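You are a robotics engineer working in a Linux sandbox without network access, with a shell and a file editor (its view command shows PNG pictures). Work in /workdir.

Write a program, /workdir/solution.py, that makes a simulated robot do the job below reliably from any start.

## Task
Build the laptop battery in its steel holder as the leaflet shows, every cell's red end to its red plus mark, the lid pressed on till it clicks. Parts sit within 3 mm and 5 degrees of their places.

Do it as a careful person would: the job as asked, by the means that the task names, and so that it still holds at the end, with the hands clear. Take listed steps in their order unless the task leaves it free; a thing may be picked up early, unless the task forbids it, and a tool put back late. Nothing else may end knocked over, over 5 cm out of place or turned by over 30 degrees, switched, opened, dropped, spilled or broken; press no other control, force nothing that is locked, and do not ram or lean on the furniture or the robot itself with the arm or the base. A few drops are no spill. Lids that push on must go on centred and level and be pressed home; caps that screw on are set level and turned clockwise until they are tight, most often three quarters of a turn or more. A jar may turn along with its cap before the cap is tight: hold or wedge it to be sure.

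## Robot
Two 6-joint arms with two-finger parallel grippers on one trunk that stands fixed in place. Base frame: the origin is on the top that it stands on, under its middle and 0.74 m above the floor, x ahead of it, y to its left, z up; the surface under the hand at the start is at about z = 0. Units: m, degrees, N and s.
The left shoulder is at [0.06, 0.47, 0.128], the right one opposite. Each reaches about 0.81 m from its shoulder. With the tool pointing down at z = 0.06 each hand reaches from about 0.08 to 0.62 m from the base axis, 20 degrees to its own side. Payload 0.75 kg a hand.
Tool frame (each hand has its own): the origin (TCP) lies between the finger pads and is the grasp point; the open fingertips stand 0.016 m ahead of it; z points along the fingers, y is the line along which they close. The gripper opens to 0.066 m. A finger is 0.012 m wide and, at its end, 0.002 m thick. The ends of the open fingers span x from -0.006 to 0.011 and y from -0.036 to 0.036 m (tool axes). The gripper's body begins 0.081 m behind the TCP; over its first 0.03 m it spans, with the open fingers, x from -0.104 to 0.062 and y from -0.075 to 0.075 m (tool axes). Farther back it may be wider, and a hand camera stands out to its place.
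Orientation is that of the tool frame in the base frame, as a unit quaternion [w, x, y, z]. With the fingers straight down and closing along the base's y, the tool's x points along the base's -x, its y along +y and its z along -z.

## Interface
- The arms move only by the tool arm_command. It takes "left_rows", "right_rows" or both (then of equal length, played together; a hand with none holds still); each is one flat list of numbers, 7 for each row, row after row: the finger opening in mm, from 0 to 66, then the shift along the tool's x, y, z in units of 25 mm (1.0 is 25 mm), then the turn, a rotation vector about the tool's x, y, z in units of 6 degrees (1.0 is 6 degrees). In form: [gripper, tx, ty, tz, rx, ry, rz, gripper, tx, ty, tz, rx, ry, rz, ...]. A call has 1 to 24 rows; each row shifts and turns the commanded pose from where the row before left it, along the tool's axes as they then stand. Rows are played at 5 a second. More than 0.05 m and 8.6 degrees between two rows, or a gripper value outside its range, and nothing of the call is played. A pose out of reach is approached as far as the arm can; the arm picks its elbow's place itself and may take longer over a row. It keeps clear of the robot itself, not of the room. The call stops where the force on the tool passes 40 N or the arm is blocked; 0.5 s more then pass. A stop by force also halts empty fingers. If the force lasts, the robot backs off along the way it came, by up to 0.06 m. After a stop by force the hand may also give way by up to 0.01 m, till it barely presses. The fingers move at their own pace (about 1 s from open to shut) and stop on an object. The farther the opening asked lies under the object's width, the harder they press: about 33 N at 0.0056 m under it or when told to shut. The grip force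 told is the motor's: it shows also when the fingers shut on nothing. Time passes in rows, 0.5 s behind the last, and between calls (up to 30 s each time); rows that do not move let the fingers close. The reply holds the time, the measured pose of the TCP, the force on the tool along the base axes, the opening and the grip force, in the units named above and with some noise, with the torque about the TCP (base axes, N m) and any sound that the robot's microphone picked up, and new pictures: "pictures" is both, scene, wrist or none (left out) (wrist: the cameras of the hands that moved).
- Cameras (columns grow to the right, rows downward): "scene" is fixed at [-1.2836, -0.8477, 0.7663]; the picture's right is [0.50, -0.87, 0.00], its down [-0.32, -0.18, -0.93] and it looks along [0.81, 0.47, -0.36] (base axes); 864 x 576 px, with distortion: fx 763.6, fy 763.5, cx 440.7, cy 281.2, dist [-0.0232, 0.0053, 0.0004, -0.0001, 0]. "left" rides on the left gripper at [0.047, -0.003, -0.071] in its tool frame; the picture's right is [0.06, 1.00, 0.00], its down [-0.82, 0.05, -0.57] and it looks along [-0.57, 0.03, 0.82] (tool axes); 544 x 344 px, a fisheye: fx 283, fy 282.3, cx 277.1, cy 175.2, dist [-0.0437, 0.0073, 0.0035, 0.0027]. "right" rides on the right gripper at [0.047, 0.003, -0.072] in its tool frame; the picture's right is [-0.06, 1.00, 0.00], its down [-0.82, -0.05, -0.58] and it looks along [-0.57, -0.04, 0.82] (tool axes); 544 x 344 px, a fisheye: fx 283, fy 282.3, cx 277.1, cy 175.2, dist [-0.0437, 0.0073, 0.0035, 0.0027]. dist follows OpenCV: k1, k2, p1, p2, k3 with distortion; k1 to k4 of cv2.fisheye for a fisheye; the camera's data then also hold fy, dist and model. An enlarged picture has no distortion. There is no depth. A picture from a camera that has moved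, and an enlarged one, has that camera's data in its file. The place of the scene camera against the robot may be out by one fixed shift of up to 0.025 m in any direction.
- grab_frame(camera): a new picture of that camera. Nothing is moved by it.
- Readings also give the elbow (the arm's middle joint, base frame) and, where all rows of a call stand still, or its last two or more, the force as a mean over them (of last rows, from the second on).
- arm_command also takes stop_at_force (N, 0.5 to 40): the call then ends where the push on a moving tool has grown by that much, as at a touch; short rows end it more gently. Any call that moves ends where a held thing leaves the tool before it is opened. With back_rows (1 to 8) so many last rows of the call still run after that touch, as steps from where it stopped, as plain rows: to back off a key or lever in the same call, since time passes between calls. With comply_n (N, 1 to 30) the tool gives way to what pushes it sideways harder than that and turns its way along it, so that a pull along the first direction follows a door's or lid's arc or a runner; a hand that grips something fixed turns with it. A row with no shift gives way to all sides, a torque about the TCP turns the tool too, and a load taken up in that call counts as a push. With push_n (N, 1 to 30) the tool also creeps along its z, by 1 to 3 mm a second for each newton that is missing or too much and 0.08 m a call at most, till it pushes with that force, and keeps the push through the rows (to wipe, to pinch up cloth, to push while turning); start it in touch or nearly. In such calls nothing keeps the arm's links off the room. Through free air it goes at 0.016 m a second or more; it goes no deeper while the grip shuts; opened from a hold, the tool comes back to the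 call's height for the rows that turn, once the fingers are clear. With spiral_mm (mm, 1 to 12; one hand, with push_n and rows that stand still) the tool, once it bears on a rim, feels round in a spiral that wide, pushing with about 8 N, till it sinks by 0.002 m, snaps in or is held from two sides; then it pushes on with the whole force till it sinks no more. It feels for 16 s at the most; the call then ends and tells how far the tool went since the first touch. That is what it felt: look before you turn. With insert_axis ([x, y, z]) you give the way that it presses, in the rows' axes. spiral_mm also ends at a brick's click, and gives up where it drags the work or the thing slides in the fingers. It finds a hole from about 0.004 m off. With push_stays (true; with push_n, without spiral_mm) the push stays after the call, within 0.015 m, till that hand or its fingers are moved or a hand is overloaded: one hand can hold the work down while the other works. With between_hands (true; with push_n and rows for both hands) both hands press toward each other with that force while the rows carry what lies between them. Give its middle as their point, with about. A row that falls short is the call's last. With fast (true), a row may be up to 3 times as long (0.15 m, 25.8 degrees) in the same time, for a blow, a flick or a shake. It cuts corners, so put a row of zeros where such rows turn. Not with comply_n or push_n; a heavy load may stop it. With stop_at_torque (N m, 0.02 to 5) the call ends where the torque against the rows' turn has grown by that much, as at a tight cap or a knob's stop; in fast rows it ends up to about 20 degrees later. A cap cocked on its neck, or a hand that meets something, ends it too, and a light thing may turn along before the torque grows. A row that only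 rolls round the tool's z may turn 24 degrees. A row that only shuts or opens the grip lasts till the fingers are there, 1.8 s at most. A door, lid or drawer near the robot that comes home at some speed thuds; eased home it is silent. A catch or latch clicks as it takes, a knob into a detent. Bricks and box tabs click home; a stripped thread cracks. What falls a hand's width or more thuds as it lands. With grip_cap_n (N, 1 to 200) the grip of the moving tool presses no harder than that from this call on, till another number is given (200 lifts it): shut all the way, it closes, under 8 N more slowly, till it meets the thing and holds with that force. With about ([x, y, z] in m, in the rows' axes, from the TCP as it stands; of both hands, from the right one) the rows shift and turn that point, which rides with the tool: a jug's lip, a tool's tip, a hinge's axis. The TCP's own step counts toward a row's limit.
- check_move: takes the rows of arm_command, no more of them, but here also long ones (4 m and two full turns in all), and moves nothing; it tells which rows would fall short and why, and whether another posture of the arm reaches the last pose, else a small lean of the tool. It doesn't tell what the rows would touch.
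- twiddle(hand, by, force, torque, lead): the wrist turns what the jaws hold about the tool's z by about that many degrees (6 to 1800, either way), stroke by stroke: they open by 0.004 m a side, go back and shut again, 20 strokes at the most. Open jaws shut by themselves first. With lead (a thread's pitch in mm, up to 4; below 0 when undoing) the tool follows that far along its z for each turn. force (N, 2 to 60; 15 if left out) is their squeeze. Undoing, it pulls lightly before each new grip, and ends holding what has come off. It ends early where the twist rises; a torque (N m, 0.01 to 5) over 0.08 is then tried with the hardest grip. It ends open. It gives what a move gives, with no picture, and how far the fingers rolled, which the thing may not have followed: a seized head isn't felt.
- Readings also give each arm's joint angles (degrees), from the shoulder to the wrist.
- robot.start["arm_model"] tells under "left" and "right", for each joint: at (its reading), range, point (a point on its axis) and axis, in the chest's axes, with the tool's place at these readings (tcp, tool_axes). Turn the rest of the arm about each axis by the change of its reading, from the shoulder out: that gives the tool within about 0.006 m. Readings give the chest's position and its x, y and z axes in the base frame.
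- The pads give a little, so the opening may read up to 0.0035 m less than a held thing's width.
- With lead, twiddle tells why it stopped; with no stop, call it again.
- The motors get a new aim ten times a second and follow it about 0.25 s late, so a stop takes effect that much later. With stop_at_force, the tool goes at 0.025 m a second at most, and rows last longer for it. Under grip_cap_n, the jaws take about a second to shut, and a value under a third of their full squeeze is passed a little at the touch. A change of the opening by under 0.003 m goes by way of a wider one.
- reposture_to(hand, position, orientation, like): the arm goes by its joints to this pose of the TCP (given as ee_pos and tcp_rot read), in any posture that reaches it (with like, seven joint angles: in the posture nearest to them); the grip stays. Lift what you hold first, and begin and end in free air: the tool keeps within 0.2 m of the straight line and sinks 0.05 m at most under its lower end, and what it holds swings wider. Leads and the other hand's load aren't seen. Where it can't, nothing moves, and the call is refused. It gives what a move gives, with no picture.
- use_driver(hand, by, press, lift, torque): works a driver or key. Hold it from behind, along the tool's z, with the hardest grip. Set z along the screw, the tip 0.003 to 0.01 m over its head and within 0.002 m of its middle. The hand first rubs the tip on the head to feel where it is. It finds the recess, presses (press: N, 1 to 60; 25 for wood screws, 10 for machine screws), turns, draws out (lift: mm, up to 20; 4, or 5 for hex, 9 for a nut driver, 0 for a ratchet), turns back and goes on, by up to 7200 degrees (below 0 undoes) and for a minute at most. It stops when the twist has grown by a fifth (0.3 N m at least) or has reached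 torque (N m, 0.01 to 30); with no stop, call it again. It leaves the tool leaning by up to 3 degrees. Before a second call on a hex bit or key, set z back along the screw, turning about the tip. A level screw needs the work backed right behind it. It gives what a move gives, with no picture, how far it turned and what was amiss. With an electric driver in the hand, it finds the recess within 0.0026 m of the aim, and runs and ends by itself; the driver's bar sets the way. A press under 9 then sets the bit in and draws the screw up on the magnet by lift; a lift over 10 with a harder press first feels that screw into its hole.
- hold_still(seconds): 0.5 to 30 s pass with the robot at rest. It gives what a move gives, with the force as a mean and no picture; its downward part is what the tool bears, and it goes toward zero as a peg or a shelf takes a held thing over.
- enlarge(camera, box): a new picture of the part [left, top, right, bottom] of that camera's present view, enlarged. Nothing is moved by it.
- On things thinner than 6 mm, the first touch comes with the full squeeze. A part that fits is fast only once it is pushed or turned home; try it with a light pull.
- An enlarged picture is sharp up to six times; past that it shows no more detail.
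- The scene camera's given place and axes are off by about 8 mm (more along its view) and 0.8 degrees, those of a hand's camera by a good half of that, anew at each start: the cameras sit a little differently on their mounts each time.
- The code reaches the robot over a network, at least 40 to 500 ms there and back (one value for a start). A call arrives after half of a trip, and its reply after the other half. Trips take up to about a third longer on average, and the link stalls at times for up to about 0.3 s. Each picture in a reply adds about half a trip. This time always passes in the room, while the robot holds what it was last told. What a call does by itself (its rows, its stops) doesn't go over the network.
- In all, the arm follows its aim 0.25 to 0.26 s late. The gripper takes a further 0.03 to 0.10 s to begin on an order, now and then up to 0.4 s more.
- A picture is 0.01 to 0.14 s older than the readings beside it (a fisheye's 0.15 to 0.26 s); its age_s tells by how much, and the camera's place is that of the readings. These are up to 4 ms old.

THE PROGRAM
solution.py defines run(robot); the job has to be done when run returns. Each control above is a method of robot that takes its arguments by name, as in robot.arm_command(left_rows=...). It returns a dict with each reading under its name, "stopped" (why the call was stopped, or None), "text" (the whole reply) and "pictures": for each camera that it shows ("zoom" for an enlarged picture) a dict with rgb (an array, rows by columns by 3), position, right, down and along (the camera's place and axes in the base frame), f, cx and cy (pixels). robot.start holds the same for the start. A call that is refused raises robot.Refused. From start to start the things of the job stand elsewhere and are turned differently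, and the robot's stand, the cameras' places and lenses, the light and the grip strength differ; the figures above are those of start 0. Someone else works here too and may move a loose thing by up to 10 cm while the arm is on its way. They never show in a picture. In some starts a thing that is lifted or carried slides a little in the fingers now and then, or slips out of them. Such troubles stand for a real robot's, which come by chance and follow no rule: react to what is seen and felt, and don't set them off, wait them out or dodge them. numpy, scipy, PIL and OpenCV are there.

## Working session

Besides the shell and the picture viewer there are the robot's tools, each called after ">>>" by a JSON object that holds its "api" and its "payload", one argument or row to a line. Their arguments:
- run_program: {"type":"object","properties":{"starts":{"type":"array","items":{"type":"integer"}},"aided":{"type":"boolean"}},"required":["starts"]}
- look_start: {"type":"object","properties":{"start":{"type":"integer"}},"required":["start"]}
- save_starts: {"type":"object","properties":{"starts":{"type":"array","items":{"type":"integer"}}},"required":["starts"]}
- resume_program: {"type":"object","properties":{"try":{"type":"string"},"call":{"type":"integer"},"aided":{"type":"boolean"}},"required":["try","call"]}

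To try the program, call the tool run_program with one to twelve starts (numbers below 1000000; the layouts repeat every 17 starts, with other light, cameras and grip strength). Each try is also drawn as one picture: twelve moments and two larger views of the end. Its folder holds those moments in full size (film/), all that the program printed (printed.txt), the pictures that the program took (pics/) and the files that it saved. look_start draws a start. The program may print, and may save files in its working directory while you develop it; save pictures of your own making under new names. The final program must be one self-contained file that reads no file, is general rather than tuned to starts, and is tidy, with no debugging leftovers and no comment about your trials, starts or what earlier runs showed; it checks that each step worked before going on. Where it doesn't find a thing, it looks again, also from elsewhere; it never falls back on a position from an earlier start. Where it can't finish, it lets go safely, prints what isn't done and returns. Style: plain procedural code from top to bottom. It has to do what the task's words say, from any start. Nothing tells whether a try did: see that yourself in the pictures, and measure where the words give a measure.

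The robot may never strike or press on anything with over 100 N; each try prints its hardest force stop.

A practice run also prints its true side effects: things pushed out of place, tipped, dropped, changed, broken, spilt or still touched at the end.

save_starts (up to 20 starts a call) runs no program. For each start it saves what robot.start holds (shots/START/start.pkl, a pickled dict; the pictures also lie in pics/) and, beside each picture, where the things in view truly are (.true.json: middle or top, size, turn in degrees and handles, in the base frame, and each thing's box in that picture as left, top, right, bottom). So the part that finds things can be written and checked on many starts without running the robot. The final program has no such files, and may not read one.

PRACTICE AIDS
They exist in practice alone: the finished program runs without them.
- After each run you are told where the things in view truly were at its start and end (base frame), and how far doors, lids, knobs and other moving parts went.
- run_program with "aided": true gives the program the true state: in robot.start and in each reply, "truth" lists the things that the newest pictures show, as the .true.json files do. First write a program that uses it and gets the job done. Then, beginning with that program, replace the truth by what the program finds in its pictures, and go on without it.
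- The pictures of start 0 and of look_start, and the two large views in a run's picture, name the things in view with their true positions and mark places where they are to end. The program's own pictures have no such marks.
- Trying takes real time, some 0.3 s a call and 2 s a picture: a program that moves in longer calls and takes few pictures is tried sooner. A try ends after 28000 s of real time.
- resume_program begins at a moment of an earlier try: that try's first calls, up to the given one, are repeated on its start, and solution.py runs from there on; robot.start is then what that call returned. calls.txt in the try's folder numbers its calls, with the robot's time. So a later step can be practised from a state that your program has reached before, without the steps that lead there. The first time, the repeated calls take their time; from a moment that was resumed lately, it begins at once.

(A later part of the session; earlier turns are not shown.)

>>> {"api": "run_program", "payload": {
  "starts": [152,153,154,155,156,157,158,159,160,161,162,163]
}}

```text
start 152: the program ran to its end; ended at 1320 s after 872 calls; force stops 0; side effects: none; picture: runs/063_start152/film.png
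truly, at the start (base frame, m): steel battery holder middle [0.158, 0.019, 0.009], turned -114.0 degrees; lower battery shell middle [-0.019, -0.267, 0.006], turned -84.0 degrees; contact plate middle [0.216, -0.218, 0.014], turned -93.0 degrees; contact plate middle [0.214, -0.258, 0.014], turned -93.0 degrees; protection board middle [0.211, -0.346, 0.013], turned -93.0 degrees; lithium cell middle [0.078, 0.326, 0.014], turned -13.0 degrees; lithium cell middle [0.067, 0.278, 0.014], turned 167.0 degrees; lithium cell middle [0.056, 0.229, 0.014], turned -13.0 degrees; lithium cell middle [0.176, 0.304, 0.014], turned -13.0 degrees; lithium cell middle [0.164, 0.255, 0.014], turned -13.0 degrees; lithium cell middle [0.153, 0.206, 0.014], turned 167.0 degrees; battery lid middle [0.101, -0.27, 0.007], turned -106.0 degrees; leaflet middle [0.44, -0.013, 0.133], turned -96.0 degrees; cell rack middle [0.116, 0.266, 0.004], turned -103.0 degrees; slotted parts rack middle [0.211, -0.306, 0.007], turned -93.0 degrees
truly, at the end (base frame, m): steel battery holder middle [0.158, 0.019, 0.009], turned -114.0 degrees; lower battery shell middle [0.157, 0.019, 0.018], turned -114.0 degrees; contact plate middle [0.168, 0.054, 0.022], turned -114.0 degrees; contact plate middle [0.139, -0.013, 0.022], turned -114.0 degrees; protection board middle [0.178, 0.01, 0.022], turned -114.0 degrees; lithium cell middle [0.172, 0.09, 0.023], turned -114.0 degrees; lithium cell middle [0.143, 0.026, 0.023], turned -114.0 degrees; lithium cell middle [0.163, 0.016, 0.023], turned -114.0 degrees; lithium cell middle [0.113, -0.041, 0.023], turned -114.0 degrees; lithium cell middle [0.192, 0.082, 0.023], turned -114.0 degrees; lithium cell middle [0.133, -0.049, 0.023], turned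 -114.0 degrees; battery lid middle [0.157, 0.019, 0.028], turned -114.0 degrees; slotted parts rack middle [0.208, -0.311, 0.007], turned -93.0 degrees; cell rack middle [0.113, 0.249, 0.004], turned -99.0 degrees; leaflet middle [0.44, -0.013, 0.133], turned -96.0 degrees
The battery is built and its lid has clicked.

start 153: the program ran to its end; ended at 1434 s after 847 calls; force stops 0; side effects: none; picture: runs/063_start153/film.png
truly, at the start (base frame, m): steel battery holder middle [0.151, 0.02, 0.009], turned -74.0 degrees; lower battery shell middle [-0.009, -0.273, 0.006], turned -90.0 degrees; contact plate middle [0.189, -0.157, 0.014], turned -95.0 degrees; contact plate middle [0.186, -0.197, 0.014], turned -95.0 degrees; protection board middle [0.181, -0.285, 0.013], turned -95.0 degrees; lithium cell middle [0.052, 0.328, 0.014], turned -8.0 degrees; lithium cell middle [0.045, 0.279, 0.014], turned 172.0 degrees; lithium cell middle [0.038, 0.229, 0.014], turned -8.0 degrees; lithium cell middle [0.151, 0.315, 0.014], turned -8.0 degrees; lithium cell middle [0.144, 0.265, 0.014], turned -8.0 degrees; lithium cell middle [0.138, 0.216, 0.014], turned 172.0 degrees; battery lid middle [0.076, -0.241, 0.007], turned -86.0 degrees; leaflet middle [0.415, -0.091, 0.133], turned -102.0 degrees; cell rack middle [0.095, 0.272, 0.004], turned -98.0 degrees; slotted parts rack middle [0.182, -0.244, 0.007], turned -95.0 degrees
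truly, at the end (base frame, m): steel battery holder middle [0.151, 0.02, 0.009], turned -74.0 degrees; lower battery shell middle [0.151, 0.02, 0.018], turned -74.0 degrees; contact plate middle [0.136, 0.053, 0.022], turned -74.0 degrees; contact plate middle [0.156, -0.016, 0.022], turned -73.0 degrees; protection board middle [0.172, 0.025, 0.022], turned -74.0 degrees; lithium cell middle [0.115, 0.084, 0.023], turned -74.0 degrees; lithium cell middle [0.155, -0.054, 0.023], turned -74.0 degrees; lithium cell middle [0.157, 0.022, 0.023], turned -74.0 degrees; lithium cell middle [0.135, 0.015, 0.023], turned -74.0 degrees; lithium cell middle [0.137, 0.09, 0.023], turned -74.0 degrees; lithium cell middle [0.177, -0.048, 0.023], turned -74.0 degrees; battery lid middle [0.151, 0.02, 0.028], turned -74.0 degrees; slotted parts rack middle [0.18, -0.253, 0.007], turned -95.0 degrees; cell rack middle [0.092, 0.257, 0.004], turned -94.0 degrees; leaflet middle [0.415, -0.091, 0.133], turned -102.0 degrees
The battery is built and its lid has clicked.

start 154: the program ran to its end; ended at 1377 s after 1032 calls; force stops 0; side effects: none; picture: runs/063_start154/film.png
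truly, at the start (base frame, m): steel battery holder middle [0.178, -0.045, 0.009], turned 78.0 degrees; lower battery shell middle [0.251, 0.23, 0.006], turned 87.0 degrees; contact plate middle [0.004, 0.109, 0.014], turned 98.0 degrees; contact plate middle [-0.002, 0.149, 0.014], turned 98.0 degrees; protection board middle [-0.017, 0.235, 0.013], turned 98.0 degrees; lithium cell middle [0.199, -0.37, 0.014], turned 164.0 degrees; lithium cell middle [0.212, -0.322, 0.014], turned -16.0 degrees; lithium cell middle [0.226, -0.274, 0.014], turned 164.0 degrees; lithium cell middle [0.103, -0.343, 0.014], turned 164.0 degrees; lithium cell middle [0.116, -0.295, 0.014], turned 164.0 degrees; lithium cell middle [0.13, -0.247, 0.014], turned -16.0 degrees; battery lid middle [0.165, 0.234, 0.007], turned 90.0 degrees; cell rack middle [0.164, -0.309, 0.004], turned 74.0 degrees
truly, at the end (base frame, m): steel battery holder middle [0.178, -0.045, 0.009], turned 78.0 degrees; lower battery shell middle [0.178, -0.045, 0.018], turned 78.0 degrees; contact plate middle [0.189, -0.01, 0.022], turned 78.0 degrees; protection board middle [0.156, -0.04, 0.022], turned 78.0 degrees; lithium cell middle [0.194, -0.048, 0.023], turned 78.0 degrees; lithium cell middle [0.187, 0.027, 0.023], turned 78.0 degrees; lithium cell middle [0.208, 0.022, 0.023], turned 78.0 degrees; lithium cell middle [0.171, -0.043, 0.023], turned 78.0 degrees; battery lid middle [0.178, -0.045, 0.028], turned 78.0 degrees; cell rack middle [0.169, -0.287, 0.004], turned 68.0 degrees; slotted parts rack middle [-0.009, 0.202, 0.007], turned 98.0 degrees
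Trouble: cell 1 was not gripped
The battery is built and its lid has clicked.

start 155: the program ran to its end; ended at 1133 s after 713 calls; force stops 0; side effects: none; picture: runs/063_start155/film.png
truly, at the start (base frame, m): steel battery holder middle [0.138, 0.007, 0.009], turned -99.0 degrees; lower battery shell middle [-0.004, -0.28, 0.006], turned -93.0 degrees; contact plate middle [0.185, -0.191, 0.014], turned -88.0 degrees; contact plate middle [0.187, -0.231, 0.014], turned -88.0 degrees; protection board middle [0.193, -0.319, 0.013], turned -88.0 degrees; lithium cell middle [0.091, 0.339, 0.014], turned -6.0 degrees; lithium cell middle [0.085, 0.289, 0.014], turned 174.0 degrees; lithium cell middle [0.08, 0.239, 0.014], turned -6.0 degrees; lithium cell middle [0.19, 0.328, 0.014], turned -6.0 degrees; lithium cell middle [0.185, 0.278, 0.014], turned -6.0 degrees; lithium cell middle [0.179, 0.228, 0.014], turned 174.0 degrees; battery lid middle [0.084, -0.275, 0.007], turned -89.0 degrees; leaflet middle [0.355, -0.067, 0.133], turned -87.0 degrees; cell rack middle [0.135, 0.284, 0.004], turned -96.0 degrees; slotted parts rack middle [0.189, -0.279, 0.007], turned -88.0 degrees
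truly, at the end (base frame, m): steel battery holder middle [0.138, 0.007, 0.009], turned -99.0 degrees; lower battery shell middle [0.137, 0.008, 0.018], turned -99.0 degrees; contact plate middle [0.139, 0.044, 0.023], turned -99.0 degrees; contact plate middle [0.127, -0.027, 0.023], turned -99.0 degrees; protection board middle [0.159, 0.003, 0.022], turned -99.0 degrees; lithium cell middle [0.091, 0.341, 0.014], turned -7.0 degrees; lithium cell middle [0.152, 0.15, 0.018], turned 79.0 degrees; lithium cell middle [0.143, 0.007, 0.023], turned -99.0 degrees; lithium cell middle [0.11, -0.06, 0.023], turned -99.0 degrees; lithium cell middle [0.155, 0.078, 0.023], turned -99.0 degrees; lithium cell middle [0.132, -0.064, 0.023], turned -99.0 degrees; battery lid middle [0.084, -0.275, 0.007], turned -89.0 degrees; slotted parts rack middle [0.185, -0.285, 0.007], turned -88.0 degrees; cell rack middle [0.135, 0.286, 0.004], turned -97.0 degrees; leaflet middle [0.355, -0.067, 0.133], turned -87.0 degrees
Trouble: stopped in row 24 (left hand): the held thing left the tool; the commanded pose is now the measured one
Trouble: cell 5 is not where it was seen
Trouble: cell 5 is not where it was seen
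Trouble: cell 5 is not where it was seen
Trouble: cell 5 is not where it was seen
Trouble: cell 5 is not where it was seen
Stopped, as cell 5 is not where it was seen. Not done: cell 5, cell 6, lid, pressing the lid on

start 156: the program ran to its end; ended at 1478 s after 1041 calls; force stops 0; side effects: none; picture: runs/063_start156/film.png
truly, at the start (base frame, m): steel battery holder middle [0.142, 0.008, 0.009], turned -76.0 degrees; lower battery shell middle [-0.023, -0.226, 0.006], turned -91.0 degrees; contact plate middle [0.217, -0.163, 0.014], turned -91.0 degrees; contact plate middle [0.217, -0.203, 0.014], turned -91.0 degrees; protection board middle [0.218, -0.291, 0.013], turned -91.0 degrees; lithium cell middle [0.085, 0.324, 0.014], turned -7.0 degrees; lithium cell middle [0.079, 0.274, 0.014], turned 173.0 degrees; lithium cell middle [0.074, 0.224, 0.014], turned -7.0 degrees; lithium cell middle [0.185, 0.312, 0.014], turned -7.0 degrees; lithium cell middle [0.179, 0.262, 0.014], turned -7.0 degrees; lithium cell middle [0.173, 0.213, 0.014], turned 173.0 degrees; battery lid middle [0.106, -0.284, 0.007], turned -96.0 degrees; slotted parts rack middle [0.216, -0.251, 0.007], turned -91.0 degrees; cell rack middle [0.129, 0.268, 0.004], turned -97.0 degrees; leaflet middle [0.387, -0.05, 0.133], turned -85.0 degrees
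truly, at the end (base frame, m): steel battery holder middle [0.142, 0.008, 0.009], turned -76.0 degrees; lower battery shell middle [0.142, 0.008, 0.018], turned -76.0 degrees; contact plate middle [0.13, 0.042, 0.022], turned -76.0 degrees; contact plate middle [0.147, -0.027, 0.022], turned -76.0 degrees; protection board middle [0.164, 0.013, 0.022], turned -76.0 degrees; lithium cell middle [0.11, 0.074, 0.023], turned -76.0 degrees; lithium cell middle [0.126, 0.005, 0.023], turned -76.0 degrees; lithium cell middle [0.148, 0.01, 0.023], turned -76.0 degrees; lithium cell middle [0.144, -0.064, 0.023], turned -76.0 degrees; lithium cell middle [0.131, 0.079, 0.023], turned -76.0 degrees; lithium cell middle [0.166, -0.06, 0.023], turned -76.0 degrees; battery lid middle [0.142, 0.008, 0.028], turned -76.0 degrees; slotted parts rack middle [0.213, -0.258, 0.007], turned -91.0 degrees; cell rack middle [0.128, 0.255, 0.004], turned -93.0 degrees; leaflet middle [0.387, -0.05, 0.133], turned -85.0 degrees
Trouble: the board is not in its slot
Trouble: the board is not in its slot
The battery is built and its lid has clicked.

start 157: the program ran to its end; ended at 1264 s after 938 calls; force stops 0; side effects: none; picture: runs/063_start157/film.png
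truly, at the start (base frame, m): steel battery holder middle [0.145, 0.018, 0.009], turned -74.0 degrees; lower battery shell middle [-0.003, -0.273, 0.006], turned -84.0 degrees; contact plate middle [0.208, -0.221, 0.014], turned -74.0 degrees; contact plate middle [0.219, -0.259, 0.014], turned -74.0 degrees; protection board middle [0.246, -0.343, 0.013], turned -74.0 degrees; lithium cell middle [0.105, 0.336, 0.014], turned -21.0 degrees; lithium cell middle [0.086, 0.289, 0.014], turned 159.0 degrees; lithium cell middle [0.068, 0.243, 0.014], turned -21.0 degrees; lithium cell middle [0.198, 0.299, 0.014], turned -21.0 degrees; lithium cell middle [0.18, 0.253, 0.014], turned -21.0 degrees; lithium cell middle [0.161, 0.206, 0.014], turned 159.0 degrees; battery lid middle [0.099, -0.29, 0.007], turned -90.0 degrees; leaflet middle [0.438, -0.034, 0.133], turned -99.0 degrees; cell rack middle [0.133, 0.271, 0.004], turned -111.0 degrees; slotted parts rack middle [0.232, -0.305, 0.007], turned -74.0 degrees
truly, at the end (base frame, m): steel battery holder middle [0.145, 0.018, 0.009], turned -74.0 degrees; lower battery shell middle [0.145, 0.017, 0.018], turned -74.0 degrees; contact plate middle [0.13, 0.051, 0.022], turned -74.0 degrees; contact plate middle [0.15, -0.019, 0.022], turned -74.0 degrees; protection board middle [0.166, 0.023, 0.022], turned -74.0 degrees; lithium cell middle [0.109, 0.082, 0.023], turned -74.0 degrees; lithium cell middle [0.13, 0.013, 0.023], turned -74.0 degrees; lithium cell middle [0.131, 0.089, 0.023], turned -74.0 degrees; lithium cell middle [0.148, -0.056, 0.023], turned -74.0 degrees; lithium cell middle [0.151, 0.019, 0.023], turned -74.0 degrees; lithium cell middle [0.17, -0.05, 0.023], turned -74.0 degrees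; battery lid middle [0.145, 0.017, 0.028], turned -74.0 degrees; slotted parts rack middle [0.23, -0.309, 0.007], turned -74.0 degrees; cell rack middle [0.131, 0.259, 0.004], turned -108.0 degrees; leaflet middle [0.438, -0.034, 0.133], turned -99.0 degrees
Trouble: shell is not where it was seen
The battery is built and its lid has clicked.

start 158: the program ran to its end; ended at 1849 s after 1226 calls; force stops 0; side effects: none; picture: runs/063_start158/film.png
truly, at the start (base frame, m): steel battery holder middle [0.129, 0.031, 0.009], turned -89.0 degrees; lower battery shell middle [0.002, -0.3, 0.006], turned -89.0 degrees; contact plate middle [0.225, -0.195, 0.014], turned -99.0 degrees; contact plate middle [0.218, -0.235, 0.014], turned -99.0 degrees; protection board middle [0.207, -0.322, 0.013], turned -99.0 degrees; lithium cell middle [0.002, 0.343, 0.014], turned 1.0 degrees; lithium cell middle [0.003, 0.293, 0.014], turned -179.0 degrees; lithium cell middle [0.004, 0.243, 0.014], turned 1.0 degrees; lithium cell middle [0.102, 0.345, 0.014], turned 1.0 degrees; lithium cell middle [0.103, 0.295, 0.014], turned 1.0 degrees; lithium cell middle [0.104, 0.245, 0.014], turned -179.0 degrees; battery lid middle [0.112, -0.256, 0.007], turned -89.0 degrees; slotted parts rack middle [0.211, -0.282, 0.007], turned -99.0 degrees; cell rack middle [0.053, 0.294, 0.004], turned -89.0 degrees; leaflet middle [0.381, -0.01, 0.133], turned -87.0 degrees
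truly, at the end (base frame, m): steel battery holder middle [0.129, 0.031, 0.009], turned -89.0 degrees; lower battery shell middle [0.129, 0.03, 0.018], turned -89.0 degrees; contact plate middle [0.123, 0.066, 0.022], turned -89.0 degrees; contact plate middle [0.126, -0.006, 0.022], turned -88.0 degrees; protection board middle [0.151, 0.03, 0.022], turned -89.0 degrees; lithium cell middle [0.112, 0.03, 0.023], turned -89.0 degrees; lithium cell middle [0.133, 0.102, 0.023], turned -89.0 degrees; lithium cell middle [0.137, -0.042, 0.023], turned -88.0 degrees; lithium cell middle [0.111, 0.101, 0.023], turned -89.0 degrees; lithium cell middle [0.115, -0.042, 0.023], turned -88.0 degrees; lithium cell middle [0.135, 0.03, 0.023], turned -89.0 degrees; battery lid middle [0.129, 0.03, 0.028], turned -89.0 degrees; slotted parts rack middle [0.205, -0.29, 0.007], turned -99.0 degrees; cell rack middle [0.052, 0.262, 0.004], turned -89.0 degrees; leaflet middle [0.381, -0.01, 0.133], turned -87.0 degrees
Trouble: stopped in row 2 (right hand): the held thing left the tool; the commanded pose is now the measured one
Trouble: stopped in row 12 (left hand): the held thing left the tool; the commanded pose is now the measured one
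The battery is built and its lid has clicked.

start 159: the program ran to its end; ended at 1351 s after 934 calls; force stops 0; side effects: none; picture: runs/063_start159/film.png
truly, at the start (base frame, m): steel battery holder middle [0.122, 0.022, 0.009], turned -88.0 degrees; lower battery shell middle [-0.007, -0.288, 0.006], turned -77.0 degrees; contact plate middle [0.235, -0.228, 0.014], turned -103.0 degrees; contact plate middle [0.226, -0.266, 0.014], turned -103.0 degrees; protection board middle [0.208, -0.353, 0.013], turned -103.0 degrees; lithium cell middle [0.024, 0.341, 0.014], turned -6.0 degrees; lithium cell middle [0.019, 0.292, 0.014], turned 174.0 degrees; lithium cell middle [0.013, 0.242, 0.014], turned -6.0 degrees; lithium cell middle [0.124, 0.33, 0.014], turned -6.0 degrees; lithium cell middle [0.118, 0.281, 0.014], turned -6.0 degrees; lithium cell middle [0.113, 0.231, 0.014], turned 174.0 degrees; battery lid middle [0.11, -0.259, 0.007], turned -91.0 degrees; leaflet middle [0.368, 0.05, 0.133], turned -79.0 degrees; cell rack middle [0.069, 0.286, 0.004], turned -96.0 degrees; slotted parts rack middle [0.215, -0.313, 0.007], turned -103.0 degrees
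truly, at the end (base frame, m): steel battery holder middle [0.122, 0.022, 0.009], turned -88.0 degrees; lower battery shell middle [0.121, 0.022, 0.018], turned -87.0 degrees; contact plate middle [0.115, 0.058, 0.022], turned -87.0 degrees; contact plate middle [0.118, -0.014, 0.022], turned -87.0 degrees; protection board middle [0.143, 0.022, 0.022], turned -87.0 degrees; lithium cell middle [0.102, 0.093, 0.023], turned -87.0 degrees; lithium cell middle [0.109, -0.05, 0.023], turned -88.0 degrees; lithium cell middle [0.127, 0.022, 0.023], turned -87.0 degrees; lithium cell middle [0.105, 0.021, 0.023], turned -87.0 degrees; lithium cell middle [0.124, 0.094, 0.023], turned -87.0 degrees; lithium cell middle [0.131, -0.049, 0.023], turned -87.0 degrees; battery lid middle [0.121, 0.022, 0.028], turned -87.0 degrees; slotted parts rack middle [0.211, -0.319, 0.007], turned -103.0 degrees; cell rack middle [0.065, 0.268, 0.004], turned -91.0 degrees; leaflet middle [0.368, 0.05, 0.133], turned -79.0 degrees
The battery is built and its lid has clicked.

start 160: the program ran to its end; ended at 328 s after 151 calls; force stops 0; side effects: none; picture: runs/063_start160/film.png
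truly, at the start (base frame, m): steel battery holder middle [0.147, 0.021, 0.009], turned -71.0 degrees; lower battery shell middle [0.0, -0.171, 0.006], turned -92.0 degrees; contact plate middle [0.209, -0.161, 0.014], turned -85.0 degrees; contact plate middle [0.212, -0.201, 0.014], turned -85.0 degrees; protection board middle [0.222, -0.288, 0.013], turned -85.0 degrees; lithium cell middle [0.115, 0.313, 0.014], turned 5.0 degrees; lithium cell middle [0.119, 0.263, 0.014], turned -175.0 degrees; lithium cell middle [0.123, 0.214, 0.014], turned 5.0 degrees; lithium cell middle [0.215, 0.322, 0.014], turned 5.0 degrees; lithium cell middle [0.219, 0.272, 0.014], turned 5.0 degrees; lithium cell middle [0.223, 0.222, 0.014], turned -175.0 degrees; battery lid middle [0.125, -0.26, 0.007], turned -90.0 degrees; leaflet middle [0.411, -0.115, 0.133], turned -78.0 degrees; slotted parts rack middle [0.216, -0.249, 0.007], turned -85.0 degrees; cell rack middle [0.169, 0.268, 0.004], turned -85.0 degrees
truly, at the end (base frame, m): steel battery holder middle [0.147, 0.021, 0.009], turned -71.0 degrees; lower battery shell middle [-0.04, -0.107, 0.006], turned -92.0 degrees; contact plate middle [0.209, -0.161, 0.014], turned -85.0 degrees; contact plate middle [0.212, -0.201, 0.014], turned -85.0 degrees; protection board middle [0.222, -0.288, 0.013], turned -85.0 degrees; lithium cell middle [0.115, 0.313, 0.014], turned 5.0 degrees; lithium cell middle [0.119, 0.263, 0.014], turned -175.0 degrees; lithium cell middle [0.123, 0.214, 0.014], turned 5.0 degrees; lithium cell middle [0.215, 0.322, 0.014], turned 5.0 degrees; lithium cell middle [0.219, 0.272, 0.014], turned 5.0 degrees; lithium cell middle [0.223, 0.222, 0.014], turned -175.0 degrees; battery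 lid middle [0.125, -0.26, 0.007], turned -90.0 degrees; slotted parts rack middle [0.216, -0.249, 0.007], turned -85.0 degrees; cell rack middle [0.169, 0.268, 0.004], turned -85.0 degrees; leaflet middle [0.411, -0.115, 0.133], turned -78.0 degrees
Trouble: shell is not where it was seen
Trouble: the hand cannot get there
Trouble: the hand cannot get there
Trouble: the hand cannot get there
Trouble: the hand cannot get there
Trouble: the hand cannot get there
Stopped, as the hand cannot get there. Not done: shell, plate 1, plate 2, board, cell 1, cell 2, cell 3, cell 4, cell 5, cell 6, lid, pressing the lid on

start 161: the program ran to its end; ended at 1385 s after 1010 calls; force stops 0; side effects: none; picture: runs/063_start161/film.png
truly, at the start (base frame, m): steel battery holder middle [0.152, 0.014, 0.009], turned -96.0 degrees; lower battery shell middle [-0.014, -0.284, 0.006], turned -90.0 degrees; contact plate middle [0.189, -0.2, 0.014], turned -68.0 degrees; contact plate middle [0.204, -0.237, 0.014], turned -68.0 degrees; protection board middle [0.239, -0.318, 0.013], turned -68.0 degrees; lithium cell middle [0.052, 0.335, 0.014], turned 5.0 degrees; lithium cell middle [0.056, 0.286, 0.014], turned -175.0 degrees; lithium cell middle [0.06, 0.236, 0.014], turned 5.0 degrees; lithium cell middle [0.151, 0.344, 0.014], turned 5.0 degrees; lithium cell middle [0.156, 0.294, 0.014], turned 5.0 degrees; lithium cell middle [0.16, 0.244, 0.014], turned -175.0 degrees; battery lid middle [0.087, -0.284, 0.007], turned -91.0 degrees; leaflet middle [0.407, -0.081, 0.133], turned -91.0 degrees; slotted parts rack middle [0.222, -0.282, 0.007], turned -68.0 degrees; cell rack middle [0.106, 0.29, 0.004], turned -85.0 degrees
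truly, at the end (base frame, m): steel battery holder middle [0.152, 0.014, 0.009], turned -96.0 degrees; lower battery shell middle [0.151, 0.014, 0.018], turned -95.0 degrees; contact plate middle [0.15, 0.05, 0.022], turned -95.0 degrees; contact plate middle [0.144, -0.021, 0.022], turned -95.0 degrees; protection board middle [0.173, 0.012, 0.022], turned -95.0 degrees; lithium cell middle [0.142, 0.087, 0.023], turned -95.0 degrees; lithium cell middle [0.129, -0.056, 0.023], turned -95.0 degrees; lithium cell middle [0.158, 0.013, 0.023], turned -95.0 degrees; lithium cell middle [0.136, 0.016, 0.023], turned -95.0 degrees; lithium cell middle [0.164, 0.085, 0.023], turned -95.0 degrees; lithium cell middle [0.151, -0.058, 0.023], turned -95.0 degrees; battery lid middle [0.151, 0.014, 0.028], turned -95.0 degrees; slotted parts rack middle [0.219, -0.289, 0.007], turned -67.0 degrees; cell rack middle [0.105, 0.27, 0.004], turned -80.0 degrees; leaflet middle [0.407, -0.081, 0.133], turned -91.0 degrees
The battery is built and its lid has clicked.

start 162: the program ran to its end; ended at 2250 s after 1379 calls; force stops 0; side effects: none; picture: runs/063_start162/film.png
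truly, at the start (base frame, m): steel battery holder middle [0.165, -0.052, 0.009], turned 113.0 degrees; lower battery shell middle [0.25, 0.254, 0.006], turned 90.0 degrees; contact plate middle [0.004, 0.128, 0.014], turned 98.0 degrees; contact plate middle [-0.001, 0.168, 0.014], turned 98.0 degrees; protection board middle [-0.015, 0.255, 0.013], turned 98.0 degrees; lithium cell middle [0.179, -0.374, 0.014], turned 166.0 degrees; lithium cell middle [0.191, -0.325, 0.014], turned -14.0 degrees; lithium cell middle [0.203, -0.277, 0.014], turned 166.0 degrees; lithium cell middle [0.082, -0.35, 0.014], turned 166.0 degrees; lithium cell middle [0.094, -0.301, 0.014], turned 166.0 degrees; lithium cell middle [0.106, -0.253, 0.014], turned -14.0 degrees; battery lid middle [0.1, 0.246, 0.007], turned 83.0 degrees; cell rack middle [0.142, -0.313, 0.004], turned 76.0 degrees
truly, at the end (base frame, m): steel battery holder middle [0.165, -0.052, 0.009], turned 113.0 degrees; lower battery shell middle [0.165, -0.052, 0.018], turned 113.0 degrees; contact plate middle [0.156, -0.017, 0.022], turned 113.0 degrees; protection board middle [0.145, -0.059, 0.022], turned 113.0 degrees; lithium cell middle [0.18, -0.046, 0.023], turned 113.0 degrees; lithium cell middle [0.132, 0.012, 0.023], turned 113.0 degrees; lithium cell middle [0.153, 0.021, 0.023], turned 113.0 degrees; lithium cell middle [0.16, -0.054, 0.023], turned 113.0 degrees; battery lid middle [0.165, -0.052, 0.028], turned 113.0 degrees; cell rack middle [0.152, -0.277, 0.004], turned 75.0 degrees; slotted parts rack middle [-0.006, 0.222, 0.007], turned 97.0 degrees
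Trouble: stopped in row 8 (left hand): the held thing left the tool; the commanded pose is now the measured one
Trouble: stopped in row 1 (left hand): the held thing left the tool; the commanded pose is now the measured one
Trouble: stopped in row 10 (right hand): the held thing left the tool; the commanded pose is now the measured one
Trouble: the fingers do not get round cell 1
Trouble: stopped in row 7 (right hand): the held thing left the tool; the commanded pose is now the measured one
The battery is built and its lid has clicked.

start 163: the program ran to its end; ended at 1314 s after 879 calls; force stops 0; side effects: none; picture: runs/063_start163/film.png
truly, at the start (base frame, m): steel battery holder middle [0.157, 0.023, 0.009], turned -81.0 degrees; lower battery shell middle [-0.008, -0.247, 0.006], turned -101.0 degrees; contact plate middle [0.296, -0.18, 0.014], turned -89.0 degrees; contact plate middle [0.296, -0.22, 0.014], turned -89.0 degrees; protection board middle [0.3, -0.308, 0.013], turned -89.0 degrees; lithium cell middle [0.056, 0.313, 0.014], turned -2.0 degrees; lithium cell middle [0.054, 0.263, 0.014], turned 178.0 degrees; lithium cell middle [0.052, 0.213, 0.014], turned -2.0 degrees; lithium cell middle [0.156, 0.31, 0.014], turned -2.0 degrees; lithium cell middle [0.154, 0.26, 0.014], turned -2.0 degrees; lithium cell middle [0.152, 0.21, 0.014], turned 178.0 degrees; battery lid middle [0.162, -0.28, 0.007], turned -108.0 degrees; leaflet middle [0.398, 0.121, 0.133], turned -100.0 degrees; slotted parts rack middle [0.297, -0.268, 0.007], turned -89.0 degrees; cell rack middle [0.104, 0.262, 0.004], turned -92.0 degrees
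truly, at the end (base frame, m): steel battery holder middle [0.157, 0.023, 0.009], turned -81.0 degrees; lower battery shell middle [0.157, 0.022, 0.018], turned -81.0 degrees; contact plate middle [0.147, 0.057, 0.022], turned -82.0 degrees; contact plate middle [0.157, -0.014, 0.022], turned -81.0 degrees; protection board middle [0.178, 0.025, 0.022], turned -81.0 degrees; lithium cell middle [0.13, 0.091, 0.023], turned -81.0 degrees; lithium cell middle [0.152, -0.052, 0.023], turned -81.0 degrees; lithium cell middle [0.163, 0.023, 0.023], turned -81.0 degrees; lithium cell middle [0.141, 0.019, 0.023], turned -81.0 degrees; lithium cell middle [0.151, 0.094, 0.023], turned -81.0 degrees; lithium cell middle [0.174, -0.048, 0.023], turned -81.0 degrees; battery lid middle [0.157, 0.022, 0.028], turned -81.0 degrees; slotted parts rack middle [0.294, -0.27, 0.007], turned -89.0 degrees; cell rack middle [0.104, 0.262, 0.004], turned -92.0 degrees; leaflet middle [0.398, 0.121, 0.133], turned -100.0 degrees
The battery is built and its lid has clicked.
```

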